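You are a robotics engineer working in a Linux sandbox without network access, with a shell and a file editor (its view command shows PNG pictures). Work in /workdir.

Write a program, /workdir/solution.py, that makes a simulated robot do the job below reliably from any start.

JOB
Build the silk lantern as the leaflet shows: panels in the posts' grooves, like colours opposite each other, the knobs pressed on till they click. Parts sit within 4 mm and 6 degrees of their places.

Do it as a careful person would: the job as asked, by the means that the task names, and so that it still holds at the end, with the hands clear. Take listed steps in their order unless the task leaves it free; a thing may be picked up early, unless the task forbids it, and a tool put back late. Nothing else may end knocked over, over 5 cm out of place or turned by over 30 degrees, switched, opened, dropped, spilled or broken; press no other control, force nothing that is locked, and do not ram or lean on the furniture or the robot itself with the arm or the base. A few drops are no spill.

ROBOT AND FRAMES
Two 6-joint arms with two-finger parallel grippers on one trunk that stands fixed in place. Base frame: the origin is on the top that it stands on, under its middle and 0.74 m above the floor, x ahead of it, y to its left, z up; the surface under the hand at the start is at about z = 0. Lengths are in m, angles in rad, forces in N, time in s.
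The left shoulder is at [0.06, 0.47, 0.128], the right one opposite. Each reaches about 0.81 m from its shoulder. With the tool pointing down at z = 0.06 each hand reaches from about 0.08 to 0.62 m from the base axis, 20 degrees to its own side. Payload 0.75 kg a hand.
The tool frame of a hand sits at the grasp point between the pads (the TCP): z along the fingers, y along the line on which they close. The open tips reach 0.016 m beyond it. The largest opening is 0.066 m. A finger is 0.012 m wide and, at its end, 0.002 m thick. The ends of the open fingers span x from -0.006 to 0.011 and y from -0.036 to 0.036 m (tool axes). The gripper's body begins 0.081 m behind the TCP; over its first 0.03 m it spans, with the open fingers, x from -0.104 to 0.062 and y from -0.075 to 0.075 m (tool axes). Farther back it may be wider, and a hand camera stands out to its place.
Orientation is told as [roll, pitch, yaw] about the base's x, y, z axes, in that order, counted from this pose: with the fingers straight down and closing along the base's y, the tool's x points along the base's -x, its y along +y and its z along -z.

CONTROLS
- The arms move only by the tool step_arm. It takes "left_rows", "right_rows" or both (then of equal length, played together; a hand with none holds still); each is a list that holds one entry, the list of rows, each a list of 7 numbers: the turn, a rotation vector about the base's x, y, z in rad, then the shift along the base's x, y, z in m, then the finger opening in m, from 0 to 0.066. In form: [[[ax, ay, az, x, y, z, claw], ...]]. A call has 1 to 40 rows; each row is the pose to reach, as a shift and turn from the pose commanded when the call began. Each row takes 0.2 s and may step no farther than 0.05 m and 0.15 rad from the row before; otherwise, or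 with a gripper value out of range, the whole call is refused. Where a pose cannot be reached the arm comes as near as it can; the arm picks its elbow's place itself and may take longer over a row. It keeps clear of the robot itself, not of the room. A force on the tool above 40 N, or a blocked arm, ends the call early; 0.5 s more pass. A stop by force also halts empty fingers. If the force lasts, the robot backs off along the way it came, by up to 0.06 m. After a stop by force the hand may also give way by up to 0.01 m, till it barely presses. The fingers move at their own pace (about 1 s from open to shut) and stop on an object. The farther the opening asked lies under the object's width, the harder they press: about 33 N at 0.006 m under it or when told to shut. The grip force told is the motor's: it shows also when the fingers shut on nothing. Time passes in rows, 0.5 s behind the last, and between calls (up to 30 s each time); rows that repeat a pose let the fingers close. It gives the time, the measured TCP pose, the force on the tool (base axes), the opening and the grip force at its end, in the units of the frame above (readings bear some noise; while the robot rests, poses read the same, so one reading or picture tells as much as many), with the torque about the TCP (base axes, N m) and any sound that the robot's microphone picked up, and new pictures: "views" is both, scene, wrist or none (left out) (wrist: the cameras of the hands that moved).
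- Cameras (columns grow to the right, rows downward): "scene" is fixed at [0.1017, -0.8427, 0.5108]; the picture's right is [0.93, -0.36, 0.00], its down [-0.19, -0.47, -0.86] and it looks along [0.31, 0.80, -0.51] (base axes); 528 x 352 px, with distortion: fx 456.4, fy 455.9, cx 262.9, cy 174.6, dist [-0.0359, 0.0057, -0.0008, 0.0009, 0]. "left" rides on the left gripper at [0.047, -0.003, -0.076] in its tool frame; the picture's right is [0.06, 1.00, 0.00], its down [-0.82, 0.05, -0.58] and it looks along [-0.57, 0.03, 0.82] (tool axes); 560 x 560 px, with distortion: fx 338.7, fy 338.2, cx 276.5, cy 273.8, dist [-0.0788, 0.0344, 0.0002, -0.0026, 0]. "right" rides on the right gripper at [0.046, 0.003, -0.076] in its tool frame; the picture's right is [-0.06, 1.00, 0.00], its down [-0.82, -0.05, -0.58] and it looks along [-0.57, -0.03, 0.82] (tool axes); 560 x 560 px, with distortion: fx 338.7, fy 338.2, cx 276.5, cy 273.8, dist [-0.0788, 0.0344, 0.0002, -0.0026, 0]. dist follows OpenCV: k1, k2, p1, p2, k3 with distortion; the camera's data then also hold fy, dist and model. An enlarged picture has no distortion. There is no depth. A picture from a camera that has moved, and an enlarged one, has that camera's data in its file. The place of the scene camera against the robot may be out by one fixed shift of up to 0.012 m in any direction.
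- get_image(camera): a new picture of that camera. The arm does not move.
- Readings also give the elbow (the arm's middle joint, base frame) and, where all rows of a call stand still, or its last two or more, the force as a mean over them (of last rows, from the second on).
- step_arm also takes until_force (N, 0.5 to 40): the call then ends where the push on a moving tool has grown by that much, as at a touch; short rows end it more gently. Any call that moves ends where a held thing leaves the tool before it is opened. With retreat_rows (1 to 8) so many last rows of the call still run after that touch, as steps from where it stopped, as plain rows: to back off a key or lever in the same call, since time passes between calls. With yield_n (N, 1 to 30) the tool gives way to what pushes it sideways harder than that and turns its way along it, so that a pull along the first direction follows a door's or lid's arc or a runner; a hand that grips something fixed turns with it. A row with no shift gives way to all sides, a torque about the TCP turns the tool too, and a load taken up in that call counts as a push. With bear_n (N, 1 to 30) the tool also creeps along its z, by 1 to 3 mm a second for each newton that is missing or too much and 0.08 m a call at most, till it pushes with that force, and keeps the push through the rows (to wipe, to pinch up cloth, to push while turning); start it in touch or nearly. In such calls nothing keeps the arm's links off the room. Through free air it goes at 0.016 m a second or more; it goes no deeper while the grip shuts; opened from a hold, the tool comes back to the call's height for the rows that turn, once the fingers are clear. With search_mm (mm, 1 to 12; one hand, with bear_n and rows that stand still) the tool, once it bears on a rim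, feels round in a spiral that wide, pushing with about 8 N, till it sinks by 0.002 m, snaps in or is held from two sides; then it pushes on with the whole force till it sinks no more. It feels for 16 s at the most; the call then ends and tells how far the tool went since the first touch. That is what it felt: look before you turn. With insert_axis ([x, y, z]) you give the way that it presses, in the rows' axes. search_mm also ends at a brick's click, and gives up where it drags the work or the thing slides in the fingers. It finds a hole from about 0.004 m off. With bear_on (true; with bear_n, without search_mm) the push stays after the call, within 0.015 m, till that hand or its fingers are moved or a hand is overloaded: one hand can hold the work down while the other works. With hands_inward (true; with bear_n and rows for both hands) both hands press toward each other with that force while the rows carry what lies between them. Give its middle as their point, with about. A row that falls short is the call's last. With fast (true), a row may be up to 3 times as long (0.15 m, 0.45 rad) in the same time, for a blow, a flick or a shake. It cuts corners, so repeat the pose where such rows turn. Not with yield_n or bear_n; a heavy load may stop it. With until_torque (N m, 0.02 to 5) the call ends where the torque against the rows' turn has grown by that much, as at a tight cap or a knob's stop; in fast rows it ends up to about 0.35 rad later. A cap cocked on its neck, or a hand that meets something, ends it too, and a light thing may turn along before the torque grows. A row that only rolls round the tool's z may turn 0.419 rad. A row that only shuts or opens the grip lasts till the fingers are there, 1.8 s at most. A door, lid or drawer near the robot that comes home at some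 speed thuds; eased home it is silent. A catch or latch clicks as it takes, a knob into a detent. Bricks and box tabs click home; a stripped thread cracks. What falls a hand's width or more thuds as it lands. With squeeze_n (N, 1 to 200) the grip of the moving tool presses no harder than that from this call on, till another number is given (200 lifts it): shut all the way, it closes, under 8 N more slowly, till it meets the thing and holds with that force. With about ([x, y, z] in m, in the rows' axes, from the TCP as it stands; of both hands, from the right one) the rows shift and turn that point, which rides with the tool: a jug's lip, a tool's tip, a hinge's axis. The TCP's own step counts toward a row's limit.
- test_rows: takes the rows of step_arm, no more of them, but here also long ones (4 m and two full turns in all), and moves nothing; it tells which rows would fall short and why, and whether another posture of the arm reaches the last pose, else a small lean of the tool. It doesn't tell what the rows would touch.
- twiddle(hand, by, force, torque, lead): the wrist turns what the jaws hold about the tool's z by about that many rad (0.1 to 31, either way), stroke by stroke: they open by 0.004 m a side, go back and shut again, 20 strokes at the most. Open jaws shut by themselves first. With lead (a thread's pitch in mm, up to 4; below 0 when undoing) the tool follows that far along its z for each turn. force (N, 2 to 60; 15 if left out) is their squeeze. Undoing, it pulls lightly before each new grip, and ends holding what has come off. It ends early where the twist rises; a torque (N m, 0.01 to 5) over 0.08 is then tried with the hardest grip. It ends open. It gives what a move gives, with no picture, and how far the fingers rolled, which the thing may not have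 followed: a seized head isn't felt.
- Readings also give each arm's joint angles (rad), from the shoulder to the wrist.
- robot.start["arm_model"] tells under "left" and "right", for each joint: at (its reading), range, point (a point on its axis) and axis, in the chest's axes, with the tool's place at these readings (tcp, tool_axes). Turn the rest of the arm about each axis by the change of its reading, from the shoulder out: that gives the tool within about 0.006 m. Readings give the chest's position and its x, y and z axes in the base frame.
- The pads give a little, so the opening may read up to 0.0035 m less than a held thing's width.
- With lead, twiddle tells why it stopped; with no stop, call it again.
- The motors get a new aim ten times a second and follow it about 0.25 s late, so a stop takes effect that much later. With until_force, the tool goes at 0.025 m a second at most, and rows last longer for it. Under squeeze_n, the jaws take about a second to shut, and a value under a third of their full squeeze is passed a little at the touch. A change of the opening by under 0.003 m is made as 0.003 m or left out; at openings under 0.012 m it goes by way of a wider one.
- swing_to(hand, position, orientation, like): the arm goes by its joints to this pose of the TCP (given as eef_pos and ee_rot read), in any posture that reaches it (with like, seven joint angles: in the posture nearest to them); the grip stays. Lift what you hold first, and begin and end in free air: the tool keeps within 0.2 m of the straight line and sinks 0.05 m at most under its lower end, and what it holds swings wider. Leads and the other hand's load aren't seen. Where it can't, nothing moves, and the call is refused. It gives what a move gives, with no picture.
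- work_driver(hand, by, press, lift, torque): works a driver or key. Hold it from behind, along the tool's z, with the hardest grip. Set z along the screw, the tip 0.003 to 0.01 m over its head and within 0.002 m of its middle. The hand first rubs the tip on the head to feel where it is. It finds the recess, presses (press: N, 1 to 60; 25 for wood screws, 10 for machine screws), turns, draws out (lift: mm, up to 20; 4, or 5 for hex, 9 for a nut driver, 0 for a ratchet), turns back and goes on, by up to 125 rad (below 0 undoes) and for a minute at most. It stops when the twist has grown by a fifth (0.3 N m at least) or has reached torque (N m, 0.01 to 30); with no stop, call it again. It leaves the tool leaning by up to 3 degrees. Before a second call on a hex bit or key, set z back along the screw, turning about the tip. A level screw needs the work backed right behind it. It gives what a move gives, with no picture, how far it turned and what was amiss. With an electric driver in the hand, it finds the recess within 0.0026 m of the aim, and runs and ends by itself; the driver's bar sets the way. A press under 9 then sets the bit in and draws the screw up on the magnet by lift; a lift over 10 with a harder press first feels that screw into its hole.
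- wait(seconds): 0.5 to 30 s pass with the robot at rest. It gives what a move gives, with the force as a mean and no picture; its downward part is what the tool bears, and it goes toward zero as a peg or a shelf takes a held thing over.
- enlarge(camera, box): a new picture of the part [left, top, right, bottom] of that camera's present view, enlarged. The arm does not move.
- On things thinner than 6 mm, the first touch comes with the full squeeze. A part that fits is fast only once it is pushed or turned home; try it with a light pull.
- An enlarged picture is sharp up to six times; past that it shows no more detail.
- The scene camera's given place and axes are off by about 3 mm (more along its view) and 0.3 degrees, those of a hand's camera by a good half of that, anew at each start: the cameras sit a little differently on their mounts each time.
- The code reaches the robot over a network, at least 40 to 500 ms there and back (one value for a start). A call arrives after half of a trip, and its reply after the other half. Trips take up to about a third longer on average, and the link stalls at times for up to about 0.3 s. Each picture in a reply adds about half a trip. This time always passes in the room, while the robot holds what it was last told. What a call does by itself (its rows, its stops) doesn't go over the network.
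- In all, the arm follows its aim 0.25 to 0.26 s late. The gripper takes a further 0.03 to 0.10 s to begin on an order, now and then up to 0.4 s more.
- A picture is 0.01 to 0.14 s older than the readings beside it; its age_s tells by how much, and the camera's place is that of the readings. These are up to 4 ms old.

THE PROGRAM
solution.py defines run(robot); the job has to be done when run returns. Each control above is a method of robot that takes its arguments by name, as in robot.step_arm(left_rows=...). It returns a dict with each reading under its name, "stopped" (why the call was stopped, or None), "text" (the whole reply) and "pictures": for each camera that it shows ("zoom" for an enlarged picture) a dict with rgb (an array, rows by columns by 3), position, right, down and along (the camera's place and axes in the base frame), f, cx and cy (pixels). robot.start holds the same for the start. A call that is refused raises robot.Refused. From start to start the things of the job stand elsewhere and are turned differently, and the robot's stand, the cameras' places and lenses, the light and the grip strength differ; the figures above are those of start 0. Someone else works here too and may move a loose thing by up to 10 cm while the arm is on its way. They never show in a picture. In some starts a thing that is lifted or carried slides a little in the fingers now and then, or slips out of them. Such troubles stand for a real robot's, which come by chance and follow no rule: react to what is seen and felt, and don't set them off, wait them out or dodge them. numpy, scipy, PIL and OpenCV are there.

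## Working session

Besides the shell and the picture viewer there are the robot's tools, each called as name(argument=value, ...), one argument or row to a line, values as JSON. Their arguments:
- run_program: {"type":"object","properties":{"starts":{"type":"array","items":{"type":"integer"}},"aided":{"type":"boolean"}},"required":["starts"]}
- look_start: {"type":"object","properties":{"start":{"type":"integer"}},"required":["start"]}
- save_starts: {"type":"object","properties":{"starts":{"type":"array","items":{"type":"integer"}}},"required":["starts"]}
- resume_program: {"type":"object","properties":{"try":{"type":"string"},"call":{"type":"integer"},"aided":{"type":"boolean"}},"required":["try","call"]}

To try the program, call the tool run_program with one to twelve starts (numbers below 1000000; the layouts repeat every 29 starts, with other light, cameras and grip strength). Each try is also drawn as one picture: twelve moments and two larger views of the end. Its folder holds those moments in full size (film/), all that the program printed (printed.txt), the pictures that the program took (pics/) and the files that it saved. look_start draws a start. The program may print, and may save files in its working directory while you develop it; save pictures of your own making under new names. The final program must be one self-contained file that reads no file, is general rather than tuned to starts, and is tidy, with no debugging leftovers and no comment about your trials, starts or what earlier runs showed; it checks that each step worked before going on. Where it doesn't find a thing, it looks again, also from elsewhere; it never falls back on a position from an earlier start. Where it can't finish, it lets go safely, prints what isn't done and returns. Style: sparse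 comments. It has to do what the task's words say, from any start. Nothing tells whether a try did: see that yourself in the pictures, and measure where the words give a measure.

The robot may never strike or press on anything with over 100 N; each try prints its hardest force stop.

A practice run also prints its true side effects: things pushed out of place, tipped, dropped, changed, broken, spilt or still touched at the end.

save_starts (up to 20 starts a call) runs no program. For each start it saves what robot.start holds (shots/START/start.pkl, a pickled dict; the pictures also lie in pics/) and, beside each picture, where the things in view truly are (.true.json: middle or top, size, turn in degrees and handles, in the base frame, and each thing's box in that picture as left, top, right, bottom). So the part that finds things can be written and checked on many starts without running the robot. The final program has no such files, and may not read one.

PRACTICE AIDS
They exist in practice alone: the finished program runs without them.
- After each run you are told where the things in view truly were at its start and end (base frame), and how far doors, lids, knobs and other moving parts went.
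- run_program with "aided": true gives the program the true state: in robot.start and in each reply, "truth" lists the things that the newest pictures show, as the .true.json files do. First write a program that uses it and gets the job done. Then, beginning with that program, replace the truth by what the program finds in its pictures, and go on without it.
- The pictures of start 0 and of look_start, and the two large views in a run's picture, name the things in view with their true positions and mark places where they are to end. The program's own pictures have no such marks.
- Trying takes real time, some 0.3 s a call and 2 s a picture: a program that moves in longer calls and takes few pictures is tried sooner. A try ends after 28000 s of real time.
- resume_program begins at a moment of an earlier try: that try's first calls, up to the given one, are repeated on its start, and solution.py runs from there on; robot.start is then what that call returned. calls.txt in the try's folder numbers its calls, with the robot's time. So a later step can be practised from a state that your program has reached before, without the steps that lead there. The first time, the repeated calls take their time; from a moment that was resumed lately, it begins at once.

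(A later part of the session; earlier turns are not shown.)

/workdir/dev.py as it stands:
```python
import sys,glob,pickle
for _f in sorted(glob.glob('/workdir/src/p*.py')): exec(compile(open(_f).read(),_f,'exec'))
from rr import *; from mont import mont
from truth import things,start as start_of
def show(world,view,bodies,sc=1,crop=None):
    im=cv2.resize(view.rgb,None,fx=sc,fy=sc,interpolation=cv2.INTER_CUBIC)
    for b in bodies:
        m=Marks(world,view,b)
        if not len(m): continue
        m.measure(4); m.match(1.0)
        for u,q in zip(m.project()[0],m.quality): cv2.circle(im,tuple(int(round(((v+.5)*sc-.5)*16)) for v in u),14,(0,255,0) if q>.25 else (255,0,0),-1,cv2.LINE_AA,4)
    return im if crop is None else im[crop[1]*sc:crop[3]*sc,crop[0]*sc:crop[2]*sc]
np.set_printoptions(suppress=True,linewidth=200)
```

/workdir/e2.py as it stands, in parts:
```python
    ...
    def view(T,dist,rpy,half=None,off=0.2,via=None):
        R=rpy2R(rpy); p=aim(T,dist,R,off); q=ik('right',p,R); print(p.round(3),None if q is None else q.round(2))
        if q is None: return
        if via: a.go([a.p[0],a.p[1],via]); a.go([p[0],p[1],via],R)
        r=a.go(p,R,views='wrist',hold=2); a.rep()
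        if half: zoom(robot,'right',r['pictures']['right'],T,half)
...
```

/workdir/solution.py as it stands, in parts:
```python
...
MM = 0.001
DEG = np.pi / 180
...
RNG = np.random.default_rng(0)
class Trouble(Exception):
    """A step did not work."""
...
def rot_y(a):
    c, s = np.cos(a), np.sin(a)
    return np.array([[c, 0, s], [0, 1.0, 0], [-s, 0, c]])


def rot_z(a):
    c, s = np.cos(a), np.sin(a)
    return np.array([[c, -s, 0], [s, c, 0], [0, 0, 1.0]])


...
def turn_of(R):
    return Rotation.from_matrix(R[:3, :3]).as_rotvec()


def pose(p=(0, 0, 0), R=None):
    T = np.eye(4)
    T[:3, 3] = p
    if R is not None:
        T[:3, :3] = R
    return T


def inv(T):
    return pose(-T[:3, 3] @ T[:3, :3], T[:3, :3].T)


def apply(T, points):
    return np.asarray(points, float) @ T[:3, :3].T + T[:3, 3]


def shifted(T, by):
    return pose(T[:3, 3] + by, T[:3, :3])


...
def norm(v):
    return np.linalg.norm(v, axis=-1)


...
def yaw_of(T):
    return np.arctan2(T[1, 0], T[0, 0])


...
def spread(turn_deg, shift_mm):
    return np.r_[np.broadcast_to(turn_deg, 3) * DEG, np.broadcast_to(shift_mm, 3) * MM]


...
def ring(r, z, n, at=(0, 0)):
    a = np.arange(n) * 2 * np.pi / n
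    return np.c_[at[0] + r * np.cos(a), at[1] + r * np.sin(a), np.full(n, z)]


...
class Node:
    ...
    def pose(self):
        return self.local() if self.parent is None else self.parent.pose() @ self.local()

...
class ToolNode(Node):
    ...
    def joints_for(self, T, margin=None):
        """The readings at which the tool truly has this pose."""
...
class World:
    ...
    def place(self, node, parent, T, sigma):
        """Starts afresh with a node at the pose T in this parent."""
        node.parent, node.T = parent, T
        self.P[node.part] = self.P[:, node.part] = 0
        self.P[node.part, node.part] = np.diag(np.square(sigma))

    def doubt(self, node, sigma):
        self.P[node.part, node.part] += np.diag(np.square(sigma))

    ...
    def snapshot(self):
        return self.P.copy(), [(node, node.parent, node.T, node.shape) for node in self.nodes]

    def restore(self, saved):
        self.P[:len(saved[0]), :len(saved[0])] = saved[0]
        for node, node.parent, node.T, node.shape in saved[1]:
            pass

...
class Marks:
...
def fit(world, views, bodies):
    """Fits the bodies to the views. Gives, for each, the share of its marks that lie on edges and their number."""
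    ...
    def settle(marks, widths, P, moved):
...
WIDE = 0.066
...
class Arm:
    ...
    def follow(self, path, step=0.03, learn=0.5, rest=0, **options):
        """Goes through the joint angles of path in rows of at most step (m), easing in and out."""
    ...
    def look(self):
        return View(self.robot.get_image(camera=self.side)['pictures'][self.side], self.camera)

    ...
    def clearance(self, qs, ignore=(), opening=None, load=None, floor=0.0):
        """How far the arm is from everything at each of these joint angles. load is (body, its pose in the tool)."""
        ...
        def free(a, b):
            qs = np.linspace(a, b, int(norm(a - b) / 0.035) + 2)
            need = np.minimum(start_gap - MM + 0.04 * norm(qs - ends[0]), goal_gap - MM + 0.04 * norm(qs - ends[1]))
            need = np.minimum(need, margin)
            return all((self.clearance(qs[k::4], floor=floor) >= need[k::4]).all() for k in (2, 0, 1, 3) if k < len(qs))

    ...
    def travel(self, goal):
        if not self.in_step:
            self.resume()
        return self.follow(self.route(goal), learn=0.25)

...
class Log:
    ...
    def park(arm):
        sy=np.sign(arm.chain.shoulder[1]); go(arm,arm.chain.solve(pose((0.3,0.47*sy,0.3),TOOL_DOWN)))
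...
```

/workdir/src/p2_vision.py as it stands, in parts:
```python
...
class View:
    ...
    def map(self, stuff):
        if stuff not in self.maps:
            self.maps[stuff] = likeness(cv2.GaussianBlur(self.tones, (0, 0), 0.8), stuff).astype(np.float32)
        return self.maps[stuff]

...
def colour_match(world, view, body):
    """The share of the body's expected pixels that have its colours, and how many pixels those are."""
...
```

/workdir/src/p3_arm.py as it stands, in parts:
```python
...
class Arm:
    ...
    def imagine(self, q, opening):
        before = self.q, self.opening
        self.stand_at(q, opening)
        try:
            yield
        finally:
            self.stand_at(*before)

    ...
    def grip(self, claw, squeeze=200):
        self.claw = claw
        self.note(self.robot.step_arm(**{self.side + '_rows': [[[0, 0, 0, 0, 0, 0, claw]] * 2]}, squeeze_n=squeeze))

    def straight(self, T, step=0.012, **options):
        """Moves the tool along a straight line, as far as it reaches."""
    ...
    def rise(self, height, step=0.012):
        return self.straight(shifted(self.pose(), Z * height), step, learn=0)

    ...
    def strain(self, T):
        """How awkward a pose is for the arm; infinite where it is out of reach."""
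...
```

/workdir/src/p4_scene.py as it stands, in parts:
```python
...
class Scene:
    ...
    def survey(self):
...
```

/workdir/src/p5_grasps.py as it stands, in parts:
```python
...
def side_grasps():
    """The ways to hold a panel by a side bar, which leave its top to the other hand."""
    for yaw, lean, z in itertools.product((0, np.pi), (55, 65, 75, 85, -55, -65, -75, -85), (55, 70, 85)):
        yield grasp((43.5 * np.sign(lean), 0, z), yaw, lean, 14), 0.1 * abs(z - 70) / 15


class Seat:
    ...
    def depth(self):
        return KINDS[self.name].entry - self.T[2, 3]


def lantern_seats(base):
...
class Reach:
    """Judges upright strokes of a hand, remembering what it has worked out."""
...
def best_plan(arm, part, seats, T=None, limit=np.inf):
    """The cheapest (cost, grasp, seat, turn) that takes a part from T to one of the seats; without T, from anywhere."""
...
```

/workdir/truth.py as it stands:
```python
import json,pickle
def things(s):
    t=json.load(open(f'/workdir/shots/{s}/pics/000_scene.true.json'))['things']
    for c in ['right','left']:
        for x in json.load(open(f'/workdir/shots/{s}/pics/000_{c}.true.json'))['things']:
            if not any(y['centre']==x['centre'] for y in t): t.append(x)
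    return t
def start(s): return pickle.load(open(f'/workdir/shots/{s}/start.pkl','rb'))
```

```bash
cd /workdir && cat > src/p6_job.py <<'E'


# ---------------------------------------------------------------- the job

class Dropped(Trouble):
    """The part is not in the hand."""


SEATED = {'candle': spread((0.2, 0.2, 1), (0.4, 0.4, 1)), 'post': spread((0.15, 0.15, 1), (0.2, 0.2, 0.3)),
          'panel': spread((0.3, 0.1, 0.3), (0.6, 0.5, 0.3)), 'frame': spread((0.2, 0.2, 0.5), (0.7, 0.7, 0.4)),
          'knob': spread((1, 1, 1), (0.6, 0.6, 0.5))}
SLID = spread((0.1, 2.5, 0.1), (1.5, 0.05, 2))
NUDGED = spread((0.01, 0.01, 0.3), (0.5, 0.5, 0.01))


class Builder(Scene):

    def built(self):
        return [self.base] + [seat.part for seat in self.seats if seat.part]

    def confirm(self, view, part, others=()):
        """Fits a part to a view. True if it is there, False if not, None if the view does not tell."""
        saved = self.world.snapshot()
        share, marks = fit(self.world, [view], [*others, part])[part]
        colour, area = colour_match(self.world, view, part)
        say('confirm', part.name, share, marks, colour, area)
        if area < 60 or marks < 6:
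            return None
        if share + colour < 1.0 or colour < 0.35:
            self.world.restore(saved)
            return False
        return True

    # ------------------------------------------------------------ taking

    def take(self, arm, part, G):
        """Picks a part up by the grasp G. False if it turns out to be elsewhere."""
        kind = KINDS[part.name]
        arm.claw = kind.open
        reach = Reach(arm)
        height = next((h for h in (0.06, 0.045) if reach.strain(part.pose() @ G, h) < 2
                       and reach.free(part.pose() @ G, h, kind.open, part)), kind.lift)
        arm.travel(arm.tool.joints_for(shifted(part.pose() @ G, Z * height)))
        for height in (0.022, 0.0):
            before = part.pose()
            self.world.doubt(part, NUDGED * 3)
            if self.confirm(arm.look(), part) is False or norm((part.pose() - before)[:3, 3]) > 0.012:
                arm.rise(0.04)
                return False
            arm.straight(shifted(part.pose() @ G, Z * (height + 3 * MM)), 0.008)
        miss = arm.settle(part.pose() @ G, np.zeros((1, 3)), 0.9 * MM, 3)
        arm.grip(0.0, kind.squeeze)
        say('grip', part.name, arm.opening / MM, miss / MM, (inv(G) @ inv(part.pose()) @ arm.pose())[:3, 3] / MM)
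        if abs(arm.opening - kind.width + MM) > 3.2 * MM:
            arm.grip(kind.open)
            arm.rise(0.05)
            return False
        self.hold(arm, part, G)
        return True

    def hold(self, arm, part, G):
        """Takes a part to be where the closed pads put it."""
        seen, meant = inv(arm.pose()) @ part.pose(), inv(G)
        slide = (seen @ G)[:3, 3] * (1, 0, 1)
        tip = turn_of(seen @ G)[1]
        self.world.place(part, arm.tool, pose(slide, rot_y(tip)) @ meant, np.zeros(6))
        loose = 1.5 if part.name in ('knob', 'candle') else 0.3
        self.world.doubt(part, spread((loose, 1, 0.3), (0.8, 0.3, 0.8)), G)
        arm.held = part

    def check_grip(self, arm):
        if arm.opening < KINDS[arm.held.name].width - 3.8 * MM:
            raise Dropped('the %s slipped out' % arm.held.name)

    def let_go(self, arm, by=0.012):
        part, arm.held = arm.held, None
        self.world.place(part, None, part.pose(), spread(1, 1.5))
        arm.grip(min(WIDE, KINDS[part.name].width + by))

    # ------------------------------------------------------------ seating

    def sight(self, arm, seat, close=True):
        """Measures the held part against its seat."""
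        part, kind = arm.held, KINDS[seat.name]
        self.check_grip(arm)
        self.world.doubt(part, SLID, inv(part.T) @ pose(Z * 6 * MM))
        self.world.doubt(self.base, NUDGED)
        found = fit(self.world, [arm.look()], self.built() + [part])
        zoom = close and arm.zoom(np.r_[apply(part.pose(), kind.feet), apply(part.pose(), ring(0.014, 0, 4))[:4 * (seat.name != 'panel')]])
        if zoom:
            fine = fit(self.world, [zoom], self.built() + [part])
            say('  zoom', [(b.name, *f) for b, f in fine.items() if f[1]])
        say('sight', [(b.name, *f) for b, f in found.items() if f[1]], 'in hand', turn_of(part.T @ self.G) / DEG, (part.T @ self.G)[:3, 3] / MM)
        return found[part]

    def seat_it(self, arm, seat, turn):
        part, kind = arm.held, KINDS[seat.name]

        def aim(height, offset=np.zeros(3)):
            return shifted(seat.pose() @ turn @ inv(part.T), Z * height + offset)

        def depth_reached():
            return seat.depth() - apply(inv(seat.pose()) @ part.pose(), kind.feet)[:, 2].max()

        arm.travel(arm.tool.joints_for(aim(seat.depth() + HOVER)))
        self.sight(arm, seat, False)
        probe = min(7 * MM, seat.depth() - 4 * MM)
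        for attempt in range(10):
            feet = apply(part.T, kind.feet)
            offset = np.r_[RNG.normal(size=2), 0] * min(attempt, 4) * 0.12 * MM
            arm.straight(aim(seat.depth() + 3 * MM), 0.004)
            self.sight(arm, seat)
            miss = arm.settle(aim(seat.depth() + 1.5 * MM, offset), feet, kind.within)
            arm.follow([arm.tool.joints_for(shifted(arm.pose(), -Z * (probe + 1.5 * MM)))], step=0.0015, learn=0)
            felt = depth_reached()
            off = (inv(seat.pose() @ turn) @ part.pose())
            self.sight(arm, seat, False)
            say('probe', seat.name, attempt, 'settled', miss / MM, 'off', off[:2, 3] / MM, 'depth', felt / MM, depth_reached() / MM)
            if depth_reached() > 0.5 * probe:
                break
            arm.rise(depth_reached() + 5 * MM, 0.004)
        else:
            raise Trouble('the %s does not go in' % seat.name)
        arm.straight(aim(-1.5 * MM), 0.004, learn=0)
        say('lowered', seat.name, (seat.depth() - depth_reached()) / MM, arm.reply['text'][-200:] if arm.reply['stopped'] else '', arm.reply.get('heard'))

    def leave(self, arm, seat, turn):
        part = arm.held
        self.let_go(arm)
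        self.world.place(part, self.base, inv(self.base.pose()) @ seat.pose() @ turn, SEATED[seat.name])
        seat.part = part
        arm.rise(0.05, 0.008)
        self.world.doubt(self.base, NUDGED)
        self.confirm(arm.look(), part, self.built()[:-1] if False else [b for b in self.built() if b is not part])
        say('seated', seat.name, turn_of(inv(seat.T @ turn) @ part.T) / DEG, (inv(seat.T @ turn) @ part.T)[:3, 3] / MM)

    # ------------------------------------------------------------ from hand to hand

    def pass_over(self, part, seats):
        """The left hand fetches a panel and holds it out to the right one."""
        left, right, kind = self.left, self.right, KINDS['panel']
        plan = best_plan(right, part, seats)
        if plan is None:
            raise Trouble('no way to seat a panel')
        G, mine, yours = plan[1], Reach(left), Reach(right)
        flips = [pose(R=rot_z(a)) for a in (0, np.pi)]
        places = [pose((x, y, z), rot_z(yaw * DEG)) for x, y, z, yaw in
                  itertools.product((0.2, 0.27, 0.34), (-0.04, 0.02, 0.08), (0.06, 0.11), range(0, 360, 30))]
        places = [(yours.strain(H @ G, 0.045), H) for H in places]
        options = []
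        for (side, cost), flip in itertools.product(side_grasps(), flips[:1]):
            cost += mine.strain(part.pose() @ side, kind.lift)
            if cost < np.inf and mine.free(part.pose() @ side, kind.lift, kind.open, part):
                options += [(cost + strain + mine.strain(H @ side, 0.0), side, H) for strain, H in places if strain < np.inf]
        for cost, side, H in sorted(options, key=lambda option: option[0]):
            q = left.tool.joints_for(H @ side, 0.03)
            if cost < np.inf and q is not None and left.clearance([q], load=(part, inv(side)), floor=0.02)[0] > 0.025:
                with left.imagine(q, kind.width):
                    if Reach(right).free(H @ G, 0.06, kind.open, part, 0.016):
                        break
        else:
            raise Trouble('no way to pass a panel over')
        say('pass', cost, H[:3, 3], yaw_of(H) / DEG, side[:3, 2], side[:3, 3])
        self.park(right)
        if not self.take(left, part, side):
            return None
        left.rise(kind.lift, 0.006)
        self.check_grip(left)
        left.travel(q)
        self.check_grip(left)
        self.world.doubt(part, SLID, side)
        if not self.take(right, part, G):
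            raise Trouble('the right hand missed the panel')
        left.held = None
        left.grip(kind.open)
        left.straight(left.pose() @ pose(-Z * 0.06))
        self.park(left)
        return plan

    # ------------------------------------------------------------ the steps

    def install(self, name):
        arm = self.right
        seats = [seat for seat in self.seats if seat.name == name and not seat.part]
        loose = [part for part in self.all(name) if part not in self.built()]
        part = min(loose, key=lambda part: norm(part.pose()[:3, 3] - arm.chain.shoulder))
        if name == 'panel':
            seats = [seat for seat in seats if seat.opposite.part and seat.opposite.part.shape is part.shape] \
                or [seat for seat in seats if not seat.opposite.part]
        plan = best_plan(arm, part, seats, part.pose(), 1.5 if name == 'panel' else np.inf)
        if plan:
            say('plan', name, plan[0], plan[1][:3, 2])
            if not self.take(arm, part, plan[1]):
                raise Trouble('missed the ' + name)
            arm.rise(KINDS[name].lift, 0.006)
        elif name == 'panel':
            plan = self.pass_over(part, seats)
        if not plan:
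            raise Trouble('cannot get the ' + name)
        _, self.G, seat, turn = plan
        self.check_grip(arm)
        self.seat_it(arm, seat, turn)
        self.leave(arm, seat, turn)

    def build(self):
        self.survey()
        self.seats = lantern_seats(self.base)
        for seat in self.seats:
            self.install(seat.name)
        for arm in (self.right, self.left):
            self.park(arm)


def run(robot):
    try:
        Builder(robot).build()
    except Trouble as trouble:
        print('Not done:', trouble)
E
cat > devlog.py <<'E'


import pickle as _pk, traceback as _tb, time as _time
_out=[]; _st={}
def _f(x):
    if isinstance(x,(float,np.floating)): return '%.2f'%x
    if isinstance(x,(list,tuple,np.ndarray)): return '['+' '.join(_f(y) for y in x)+']'
    return str(x)
def say(*a):
    r=_st.get('r'); _out.append('%d t%.0f '%(len(r.log)-1,r.clock)+' '.join(_f(x) for x in a)) if r else print(*map(_f,a))
class Log:
    def __init__(s,robot): s.r=robot; s.log=[('start',{},robot.start)]; s.start=robot.start; s.Refused=robot.Refused; s.clock=0
    def __getattr__(s,n):
        f=getattr(s.r,n)
        def g(**kw):
            try: r=f(**kw)
            except s.Refused as e: say('REFUSED',n,str(e)[:200]); s.log.append((n,kw,{'refused':str(e)})); raise
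            s.clock=r.get('clock',s.clock); k=dict(r); k['pictures']={c:dict(p,rgb=cv2.imencode('.png',np.ascontiguousarray(p['rgb']))[1]) for c,p in r.get('pictures',{}).items()}
            s.log.append((n,kw,k))
            if r.get('stopped') or r.get('heard') or 'out of reach' in r.get('text',''): say('!!',n,r.get('stopped'),r.get('heard'),'OUT OF REACH' if 'out of reach' in r['text'] else '')
            return r
        return g
    def save(s): _pk.dump(s.log,open('log.pkl','wb'))
_run=run
def run(robot):
    r=_st['r']=Log(robot); t0=_time.process_time()
    try: _run(r)
    except Exception: say(_tb.format_exc()); print(_tb.format_exc()[-600:])
    say('cpu',_time.process_time()-t0); r.save(); open('say.txt','w').write('\n'.join(_out)+'\n')
E
cat > rr.py <<'E'
import glob,pickle,os,cv2
def last(n=1): return sorted(glob.glob('/workdir/runs/*'))[-n]
def load(d): return pickle.load(open(d+'/log.pkl','rb'))
def dec(p): return dict(p,rgb=cv2.imdecode(p['rgb'],1)) if p['rgb'].ndim<3 else p
def pics(log): return [(i,k,p,r) for i,(n,kw,r) in enumerate(log) for k,p in r.get('pictures',{}).items()]
E
echo "def say(*a): pass" >> dev.py
cat > mk.sh <<'E'
cd /workdir && cat src/p*.py devlog.py > solution.py && python -c "import solution"
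E
sh mk.sh
```

```text
(no output)
```

run_program(
  starts=[2,13],
)

```text
start 2: the program ran to its end; ended at 262 s after 157 calls; force stops 0; side effects: none; picture: runs/010_start2/film.png
truly, at the start (base frame, m): lantern base middle [0.306, -0.209, 0.015], turned -83.0 degrees; battery candle middle [0.109, -0.249, 0.033], turned -88.0 degrees; grooved post middle [0.439, -0.293, 0.088], turned -92.0 degrees; grooved post middle [0.437, -0.353, 0.088], turned -2.0 degrees; grooved post middle [0.497, -0.356, 0.088], turned -92.0 degrees; grooved post middle [0.499, -0.296, 0.088], turned 178.0 degrees; pink silk panel middle [0.439, 0.058, 0.065], turned -2.0 degrees; teal silk panel middle [0.437, 0.017, 0.065], turned -2.0 degrees; pink silk panel middle [0.434, -0.079, 0.065], turned -2.0 degrees; teal silk panel middle [0.436, -0.029, 0.065], turned -2.0 degrees; lantern frame middle [0.173, 0.078, 0.006], turned -85.0 degrees; brass knob middle [0.207, -0.366, 0.013], turned 147.0 degrees; brass knob middle [0.461, -0.181, 0.013], turned -110.0 degrees; brass knob middle [0.298, -0.361, 0.013], turned 35.0 degrees; brass knob middle [0.167, -0.192, 0.013], turned -144.0 degrees; panel holder middle [0.436, -0.008, 0.014], turned -92.0 degrees
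truly, at the end (base frame, m): lantern base middle [0.306, -0.208, 0.015], turned -83.0 degrees; battery candle middle [0.305, -0.208, 0.041], turned -112.0 degrees; grooved post middle [0.439, -0.293, 0.088], turned -92.0 degrees; grooved post middle [0.258, -0.268, 0.088], turned 7.0 degrees; grooved post middle [0.497, -0.356, 0.088], turned -92.0 degrees; grooved post middle [0.499, -0.296, 0.088], turned 178.0 degrees; pink silk panel middle [0.439, 0.058, 0.065], turned -2.0 degrees; teal silk panel middle [0.437, 0.017, 0.065], turned -2.0 degrees; pink silk panel middle [0.434, -0.079, 0.065], turned -2.0 degrees; teal silk panel middle [0.436, -0.029, 0.065], turned -2.0 degrees; lantern frame middle [0.173, 0.078, 0.006], turned -85.0 degrees; brass knob middle [0.207, -0.366, 0.013], turned 147.0 degrees; brass knob middle [0.461, -0.181, 0.013], turned -110.0 degrees; brass knob middle [0.298, -0.361, 0.013], turned 35.0 degrees; brass knob middle [0.167, -0.192, 0.013], turned -144.0 degrees; post holder middle [0.468, -0.324, 0.014], turned -92.0 degrees
Not done: no free way for the right arm

start 13: the program ran to its end; ended at 264 s after 146 calls; force stops 0; side effects: none; picture: runs/010_start13/film.png
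truly, at the start (base frame, m): lantern base middle [0.324, -0.206, 0.015], turned 31.0 degrees; battery candle middle [0.494, -0.165, 0.033], turned 66.0 degrees; grooved post middle [0.449, -0.402, 0.088], turned -96.0 degrees; grooved post middle [0.442, -0.461, 0.088], turned -6.0 degrees; grooved post middle [0.502, -0.468, 0.088], turned -96.0 degrees; grooved post middle [0.508, -0.408, 0.088], turned 174.0 degrees; pink silk panel middle [0.475, 0.119, 0.065], turned 1.0 degrees; teal silk panel middle [0.476, 0.078, 0.065], turned 1.0 degrees; pink silk panel middle [0.478, -0.019, 0.065], turned 1.0 degrees; teal silk panel middle [0.477, 0.032, 0.065], turned 1.0 degrees; lantern frame middle [0.224, 0.054, 0.006], turned -53.0 degrees; brass knob middle [0.38, -0.498, 0.013], turned -152.0 degrees; brass knob middle [0.233, -0.358, 0.013], turned 70.0 degrees; brass knob middle [0.162, -0.317, 0.013], turned -47.0 degrees; stepped block middle [0.365, 0.55, 0.027], turned -90.0 degrees; poppy stem middle [0.5, 0.357, 0.075], turned -90.0 degrees
truly, at the end (base frame, m): lantern base middle [0.324, -0.206, 0.015], turned 31.0 degrees; battery candle middle [0.324, -0.206, 0.041], turned 66.0 degrees; grooved post middle [0.25, -0.188, 0.088], turned -59.0 degrees; grooved post middle [0.306, -0.28, 0.088], turned 31.0 degrees; grooved post middle [0.342, -0.131, 0.088], turned -149.0 degrees; grooved post middle [0.398, -0.224, 0.088], turned 121.0 degrees; pink silk panel middle [0.475, 0.119, 0.065], turned 1.0 degrees; teal silk panel middle [0.476, 0.078, 0.065], turned 1.0 degrees; pink silk panel middle [0.478, -0.019, 0.065], turned 1.0 degrees; teal silk panel middle [0.477, 0.032, 0.065], turned 1.0 degrees; lantern frame middle [0.224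, 0.054, 0.006], turned -53.0 degrees; brass knob middle [0.38, -0.498, 0.013], turned -152.0 degrees; brass knob middle [0.233, -0.358, 0.013], turned 70.0 degrees; brass knob middle [0.162, -0.317, 0.013], turned -47.0 degrees; lantern leaflet middle [0.661, -0.19, 0.133], turned -90.0 degrees; post holder middle [0.475, -0.435, 0.014], turned -96.0 degrees
Not done: no way to pass a panel over
```

```bash
cd /workdir && wc -l src/*.py && cat mk.sh devlog.py dev.py rr.py t2.py && cat src/p1_core.py
```

```text
  336 src/p1_core.py
  510 src/p2_vision.py
  303 src/p3_arm.py
  197 src/p4_scene.py
  141 src/p5_grasps.py
  218 src/p6_job.py
 1705 total
cd /workdir && cat src/p*.py devlog.py > solution.py && python -c "import solution"


import pickle as _pk, traceback as _tb, time as _time
_out=[]; _st={}
def _f(x):
    if isinstance(x,(float,np.floating)): return '%.2f'%x
    if isinstance(x,(list,tuple,np.ndarray)): return '['+' '.join(_f(y) for y in x)+']'
    return str(x)
def say(*a):
    r=_st.get('r'); _out.append('%d t%.0f '%(len(r.log)-1,r.clock)+' '.join(_f(x) for x in a)) if r else print(*map(_f,a))
class Log:
    def __init__(s,robot): s.r=robot; s.log=[('start',{},robot.start)]; s.start=robot.start; s.Refused=robot.Refused; s.clock=0
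    def __getattr__(s,n):
        f=getattr(s.r,n)
        def g(**kw):
            try: r=f(**kw)
            except s.Refused as e: say('REFUSED',n,str(e)[:200]); s.log.append((n,kw,{'refused':str(e)})); raise
            s.clock=r.get('clock',s.clock); k=dict(r); k['pictures']={c:dict(p,rgb=cv2.imencode('.png',np.ascontiguousarray(p['rgb']))[1]) for c,p in r.get('pictures',{}).items()}
            s.log.append((n,kw,k))
            if r.get('stopped') or r.get('heard') or 'out of reach' in r.get('text',''): say('!!',n,r.get('stopped'),r.get('heard'),'OUT OF REACH' if 'out of reach' in r['text'] else '')
            return r
        return g
    def save(s): _pk.dump(s.log,open('log.pkl','wb'))
_run=run
def run(robot):
    r=_st['r']=Log(robot); t0=_time.process_time()
    try: _run(r)
    except Exception: say(_tb.format_exc()); print(_tb.format_exc()[-600:])
    say('cpu',_time.process_time()-t0); r.save(); open('say.txt','w').write('\n'.join(_out)+'\n')
import sys,glob,pickle
for _f in sorted(glob.glob('/workdir/src/p*.py')): exec(compile(open(_f).read(),_f,'exec'))
from rr import *; from mont import mont
from truth import things,start as start_of
def show(world,view,bodies,sc=1,crop=None):
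    im=cv2.resize(view.rgb,None,fx=sc,fy=sc,interpolation=cv2.INTER_CUBIC)
    for b in bodies:
        m=Marks(world,view,b)
        if not len(m): continue
        m.measure(4); m.match(1.0)
        for u,q in zip(m.project()[0],m.quality): cv2.circle(im,tuple(int(round(((v+.5)*sc-.5)*16)) for v in u),14,(0,255,0) if q>.25 else (255,0,0),-1,cv2.LINE_AA,4)
    return im if crop is None else im[crop[1]*sc:crop[3]*sc,crop[0]*sc:crop[2]*sc]
np.set_printoptions(suppress=True,linewidth=200)
def say(*a): pass
import glob,pickle,os,cv2
def last(n=1): return sorted(glob.glob('/workdir/runs/*'))[-n]
def load(d): return pickle.load(open(d+'/log.pkl','rb'))
def dec(p): return dict(p,rgb=cv2.imdecode(p['rgb'],1)) if p['rgb'].ndim<3 else p
def pics(log): return [(i,k,p,r) for i,(n,kw,r) in enumerate(log) for k,p in r.get('pictures',{}).items()]
exec(open('dev.py').read())
import time
def truth_world(w,s):
    B={}
    for k,t in enumerate(things(s)):
        n=t['name'].split()[-1]; sh={'base':base_shape,'candle':candle_shape,'post':post_shape,'frame':frame_shape,'knob':knob_shape,'panel':lambda:panel_shape(PINK if 'pink' in t['name'] else TEAL)}.get(n)
        if sh: B[n+str(k)]=Node(w,n+str(k),None,pose((*t['centre'][:2],t['foot_top_z'][0]),rot_z(t['yaw']*DEG)),spread((.01,.01,.4),(.4,.4,.05)) if n not in('post','panel') else spread((1.5 if n=='panel' else .3,.3,.4),(2 if n=='panel' else .4,2 if n=='panel' else .4,.1)),sh())
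    ps=[b for n,b in B.items() if 'post' in n]; Node(w,'holder',None,pose((*np.mean([b.T[:2,3] for b in ps],0),0),ps[0].T[:3,:3]),shape=plain_shape((-50,-50,0),(50,50,28),PINE))
    ps=[b for n,b in B.items() if 'panel' in n]; Node(w,'rack',None,pose((*np.mean([b.T[:2,3] for b in ps],0),0),ps[0].T[:3,:3]),shape=plain_shape((-58,-90,0),(58,90,28),PINE))
    return B
def replay(L,arms):
    for n,kw,r in L[1:]:
        if 'right_eef_pos' in r:
            for a in arms.values(): a.note(r)
        if n=='get_image': yield arms[kw['camera']],View(r['pictures'][kw['camera']],arms[kw['camera']].camera).balance(arms['right'].world)
"""Builds the silk lantern: candle, posts, panels, frame, knobs.

Every part is tracked by fitting its model to the edges in the hand cameras' pictures. The same
filter learns how far the arms are from their readings. Each part is steered home by sight.
"""
import contextlib
import itertools

import cv2
import numpy as np
from scipy.spatial import ConvexHull
from scipy.spatial.transform import Rotation

MM = 0.001
DEG = np.pi / 180
X, Y, Z = np.eye(3)
TOOL_DOWN = np.diag([-1.0, 1.0, -1.0])
RNG = np.random.default_rng(0)


class Trouble(Exception):
    """A step did not work."""


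# ---------------------------------------------------------------- poses

def rot_x(a):
    c, s = np.cos(a), np.sin(a)
    return np.array([[1.0, 0, 0], [0, c, -s], [0, s, c]])


def rot_y(a):
    c, s = np.cos(a), np.sin(a)
    return np.array([[c, 0, s], [0, 1.0, 0], [-s, 0, c]])


def rot_z(a):
    c, s = np.cos(a), np.sin(a)
    return np.array([[c, -s, 0], [s, c, 0], [0, 0, 1.0]])


def rot_of(vector):
    return cv2.Rodrigues(np.array(vector, float))[0]


def turn_of(R):
    return Rotation.from_matrix(R[:3, :3]).as_rotvec()


def pose(p=(0, 0, 0), R=None):
    T = np.eye(4)
    T[:3, 3] = p
    if R is not None:
        T[:3, :3] = R
    return T


def inv(T):
    return pose(-T[:3, 3] @ T[:3, :3], T[:3, :3].T)


def apply(T, points):
    return np.asarray(points, float) @ T[:3, :3].T + T[:3, 3]


def shifted(T, by):
    return pose(T[:3, 3] + by, T[:3, :3])


def skew(v):
    return np.array([[0, -v[2], v[1]], [v[2], 0, -v[0]], [-v[1], v[0], 0]])


def adjoint(T):
    A = np.zeros((6, 6))
    A[:3, :3] = A[3:, 3:] = T[:3, :3]
    A[3:, :3] = skew(T[:3, 3]) @ T[:3, :3]
    return A


def norm(v):
    return np.linalg.norm(v, axis=-1)


def unit(v):
    v = np.asarray(v, float)
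    return v / (norm(v)[..., None] + 1e-12)


def yaw_of(T):
    return np.arctan2(T[1, 0], T[0, 0])


def tilt_of(T):
    return np.arccos(np.clip(T[2, 2], -1, 1))


def blend(A, B, t):
    return pose(A[:3, 3] + t * (B[:3, 3] - A[:3, 3]), rot_of(t * turn_of(B[:3, :3] @ A[:3, :3].T)) @ A[:3, :3])


def spread(turn_deg, shift_mm):
    return np.r_[np.broadcast_to(turn_deg, 3) * DEG, np.broadcast_to(shift_mm, 3) * MM]


# ---------------------------------------------------------------- kinematics

class Chain:
    """A six-joint arm with a spherical wrist; all links point up at zero."""

    def __init__(self, start, side):
        model = start['arm_model'][side]
        points = np.array(model['point'])
        self.shoulder = points[1] + np.round(start['chest position'], 3)
        self.upper, self.fore = norm(points[3] - points[1]), norm(points[5] - points[3])
        self.hand = round(norm(model['tcp'] - points[5]), 3)
        outward = np.cross(model['axis'][1], Z) @ (points[3] - points[1])
        self.bend = np.arctan2(outward, points[3, 2] - points[1, 2]) - model['at'][1]
        self.low, self.high = np.array(model['range'])[[0, 1, 3, 4, 5, 6]].T.copy()
        self.low[2] = self.bend + 0.26
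        self.low[4] = 0.22

    def links(self, q):
        """The tool's pose, the joints' axes and a point on each."""
        A = rot_z(q[0])
        B = A @ rot_y(q[1] + q[2])
        C = B @ rot_z(q[3])
        R = C @ rot_y(q[4]) @ rot_z(q[5])
        lean = q[1] + self.bend
        elbow = self.shoulder + self.upper * (A[:, 0] * np.sin(lean) + Z * np.cos(lean))
        wrist = elbow + self.fore * B[:, 2]
        axes = np.array([Z, A[:, 1], A[:, 1], B[:, 2], C[:, 1], R[:, 2]])
        points = np.array([self.shoulder, self.shoulder, elbow, wrist, wrist, wrist])
        return pose(wrist + self.hand * R[:, 2], R), axes, points

    def forward(self, q):
        return self.links(q)[0]

    def solve(self, T, margin=None):
        """Joint angles for a tool pose; with a margin, None unless they are that far inside their ranges."""
        w = T[:3, 3] - self.hand * T[:3, 2] - self.shoulder
        c = (w @ w - self.upper ** 2 - self.fore ** 2) / (2 * self.upper * self.fore)
        b = np.arccos(np.clip(c, -1, 1))
        lean = np.arctan2(np.hypot(w[0], w[1]), w[2]) - np.arctan2(self.fore * np.sin(b), self.upper + self.fore * np.cos(b))
        waist = np.arctan2(w[1], w[0])
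        M = (rot_z(waist) @ rot_y(lean + b)).T @ T[:3, :3]
        q = np.array([waist, lean - self.bend, b + self.bend, np.arctan2(M[1, 2], M[0, 2]),
                      np.arccos(np.clip(M[2, 2], -1, 1)), np.arctan2(M[2, 1], -M[2, 0])])
        return q if margin is None or self.room(q) >= margin else None

    def room(self, q):
        return min((q - self.low).min(), (self.high - q).min())


# ---------------------------------------------------------------- shapes

TABLE, WOOD, BRASS, WAX, FLAME, PINK, TEAL, BLACK, PINE, SILK = range(10)
SIDES = 12
PITCH = 54 * MM
CORNERS = [np.array([sx * PITCH, sy * PITCH, 0]) for sx, sy in ((-1, -1), (1, -1), (1, 1), (-1, 1))]
BASE_TOP = 30 * MM
SOCKET_FLOOR = 10 * MM
CANDLE_FLOOR = 14 * MM
POST_WOOD = 137 * MM
POST_TIP = 159 * MM
PANEL_W, PANEL_H = 96 * MM, 114 * MM
FRAME_H = 12 * MM
STAND_FLOOR = 8 * MM
STAND_TOP = 28 * MM


class Shape:
    """Convex solids, plus the edges and round outlines that show in a picture. Given in mm."""

    def __init__(self):
        self.planes, self.stuff, self.cloud, self.edges, self.rounds = [], [], [], [], []

    def solid(self, points, stuff):
        points = np.array(points, float) * MM
        planes = np.unique(ConvexHull(points).equations.round(7), axis=0)
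        self.planes.append(np.resize(planes, (SIDES + 2, 4)))
        self.stuff.append(stuff)
        self.cloud.append(points)
        on = np.abs(points @ planes[:, :3].T + planes[:, 3]) < 1e-5
        for i, j in itertools.combinations(range(len(points)), 2):
            if (on[i] & on[j]).sum() >= 2:
                count = min(12, int(norm(points[i] - points[j]) / 0.012))
                self.cloud.append(np.linspace(points[i], points[j], count + 2)[1:-1])

    def edge(self, a, b, slack=0.15, dark=(0, 0, 0), border=False):
        """dark points to the darker side; a border counts only where two materials meet."""
        self.edges.append(np.r_[np.array(a) * MM, np.array(b) * MM, dark, slack * MM, border, 1])

    def loop(self, points, slack=0.15, hole=False, border=False):
        points = np.array(points, float)
        for a, b in zip(points, np.roll(points, -1, 0)):
            self.edge(a, b, slack, unit(points.mean(0) - (a + b) / 2) * hole, border)
            self.edges[-1][-1] = max(1, len(points) / 4) if hole else 1

    def box(self, low, high, stuff, edges=True):
        points = np.array(list(itertools.product(*zip(low, high))), float)
        self.solid(points, stuff)
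        for a, b in itertools.combinations(points, 2):
            if edges and (a != b).sum() == 1:
                self.edge(a, b)

    def turned(self, profile, stuff, slack=0.15, solid=None):
        self.rounds.append((np.concatenate([ring(r, z, 40) for r, z in profile]) * MM, slack * MM))
        r, low, high = solid or (max(r for r, _ in profile), profile[0][1], profile[-1][1])
        self.solid(np.r_[ring(r, low, SIDES), ring(r, high, SIDES)], stuff)

    def done(self):
        self.planes, self.stuff = np.array(self.planes), np.array(self.stuff)
        self.edges = np.array(self.edges).reshape(-1, 12)
        self.cloud = np.concatenate(self.cloud)
        self.middle = (self.cloud.min(0) + self.cloud.max(0)) / 2
        self.radius = norm(self.cloud - self.middle).max()
        return self

    def distance(self, points):
        out = points @ self.planes[..., :3].reshape(-1, 3).T + self.planes[..., 3].ravel()
        return out.reshape(*points.shape[:-1], len(self.planes), -1).max(-1).min(-1)


def ring(r, z, n, at=(0, 0)):
    a = np.arange(n) * 2 * np.pi / n
    return np.c_[at[0] + r * np.cos(a), at[1] + r * np.sin(a), np.full(n, z)]


def square(half, z, at=(0, 0)):
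    return np.array([[at[0] + sx * half, at[1] + sy * half, z] for sx, sy in ((-1, -1), (1, -1), (1, 1), (-1, 1))])


def base_shape():
    s = Shape()
    s.box((-78, -78, 0), (78, 78, 30), WOOD)
    for c in CORNERS:
        s.loop(square(10.6, 29.6, c / MM), 0.4, hole=True)
    s.loop(ring(19.8, 29.6, 16), 0.5, hole=True)
    return s.done()


def groove_edges(s, R):
    def at(*p):
        return R @ p
    for y in (-3.2, 3.2):
        s.edge(at(10, y, 137), at(5, y, 137), 0.1)
        s.edge(at(10, y, 137), at(10, y, 20), 0.15, dark=at(0, -np.sign(y), 0))
    s.edge(at(5, -3.2, 137), at(5, 3.2, 137), 0.1)


def post_shape(grooves=(0, 1)):
    """The grooves face +x and +y."""
    s = Shape()
    s.box((-10, -10, 0), (10, 10, 137), WOOD, edges=False)
    s.loop(square(10, 0))
    for k in range(4):
        R = rot_z(k * np.pi / 2)
        s.edge(R @ (10, 10, 0), R @ (10, 10, 137))
        for y in (-1, 1):
            s.edge(R @ (10, 10 * y, 137), R @ (10, 3.2 * y, 137), 0.1)
        if k in grooves:
            groove_edges(s, R)
    s.turned([(3.5, 137), (3.5, 155), (1.2, 159)], BRASS, 0.1, solid=(3.5, 137, 157))
    return s.done()


def panel_shape(colour):
    s = Shape()
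    for low, high in (((-48, 0), (-39, 114)), ((39, 0), (48, 114)), ((-39, 0), (39, 9)), ((-39, 105), (39, 114))):
        s.box((low[0], -2.5, low[1]), (high[0], 2.5, high[1]), WOOD, edges=False)
    s.box((-39, -0.5, 9), (39, 0.5, 105), colour, edges=False)
    outline = [(-48, 0), (48, 0), (48, 114), (-48, 114)]
    for x, z in outline:
        s.edge((x, -2.5, z), (x, 2.5, z))
    for y in (-1, 1):
        s.loop([(x, 2.5 * y, z) for x, z in outline])
        for depth in (2.5, 0.5):
            s.loop([(x, depth * y, z) for x, z in ((-39, 9), (39, 9), (39, 105), (-39, 105))], 0.25, border=True)
    return s.done()


def frame_shape():
    s = Shape()
    for k in range(4):
        s.solid(np.array(list(itertools.product((-68, 68), (40, 68), (0, 12)))) @ rot_z(k * np.pi / 2), WOOD)
    for half in (40, 68):
        s.loop(square(half, 0), 0.2)
        s.loop(square(half, 12))
    for a, b in zip(square(68, 0), square(68, 12)):
        s.edge(a, b)
    for c in CORNERS:
        s.loop(ring(4.2, 12, 8, c / MM), 0.2, hole=True)
    return s.done()


def candle_shape():
    s = Shape()
    s.turned([(19, 0), (19, 45)], WAX, 0.2)
    s.loop(ring(19, 45, 24), 0.2)
    s.turned([(1.5, 45), (4.3, 52), (3.5, 57), (0.6, 65)], FLAME, 0.4, solid=(3.5, 45, 61))
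    return s.done()


def knob_shape():
    s = Shape()
    s.turned([(8.3, 0), (8.3, 12)], BRASS, 0.2)
    s.turned([(8.6, 12), (10.6, 15), (11, 18.5), (9.8, 22), (6, 24.3), (1, 25)], BRASS, 0.25, solid=(10, 13.5, 23))
    return s.done()


def plain_shape(low, high, stuff, edges=False):
    s = Shape()
    s.box(low, high, stuff, edges)
    return s.done()


def finger_shape(sign):
    """The inner face lies at y = 0."""
    def slab(z, x0, x1, depth):
        return [(x, y * sign, z) for x in (x0, x1) for y in (0, depth)]
    s = Shape()
    s.solid(slab(16, -2.5, 7.5, 2) + slab(-50, -11, 16, 42), BLACK)
    s.solid(slab(-50, -11, 16, 42) + slab(-81, -15, 22, 42), BLACK)
    s.edge((7.5, 0, 16), (-2.5, 0, 16), 0.3)
    s.edge((-2.5, 0, 16), (-9, 0, -35), 0.3)
    s.edge((7.5, 2 * sign, 16), (10, 14 * sign, -3.8), 0.5)
    return s.done()


def palm_shape():
    s = Shape()
    for low, high in (((-45, -75, -125), (62, 75, -81)), ((-112, -30, -160), (-45, 30, -85)),
                      ((28, -22, -81), (64, 22, -66)), ((-42, -45, -235), (42, 45, -125))):
        s.box(low, high, BLACK, edges=False)
    return s.done()
```

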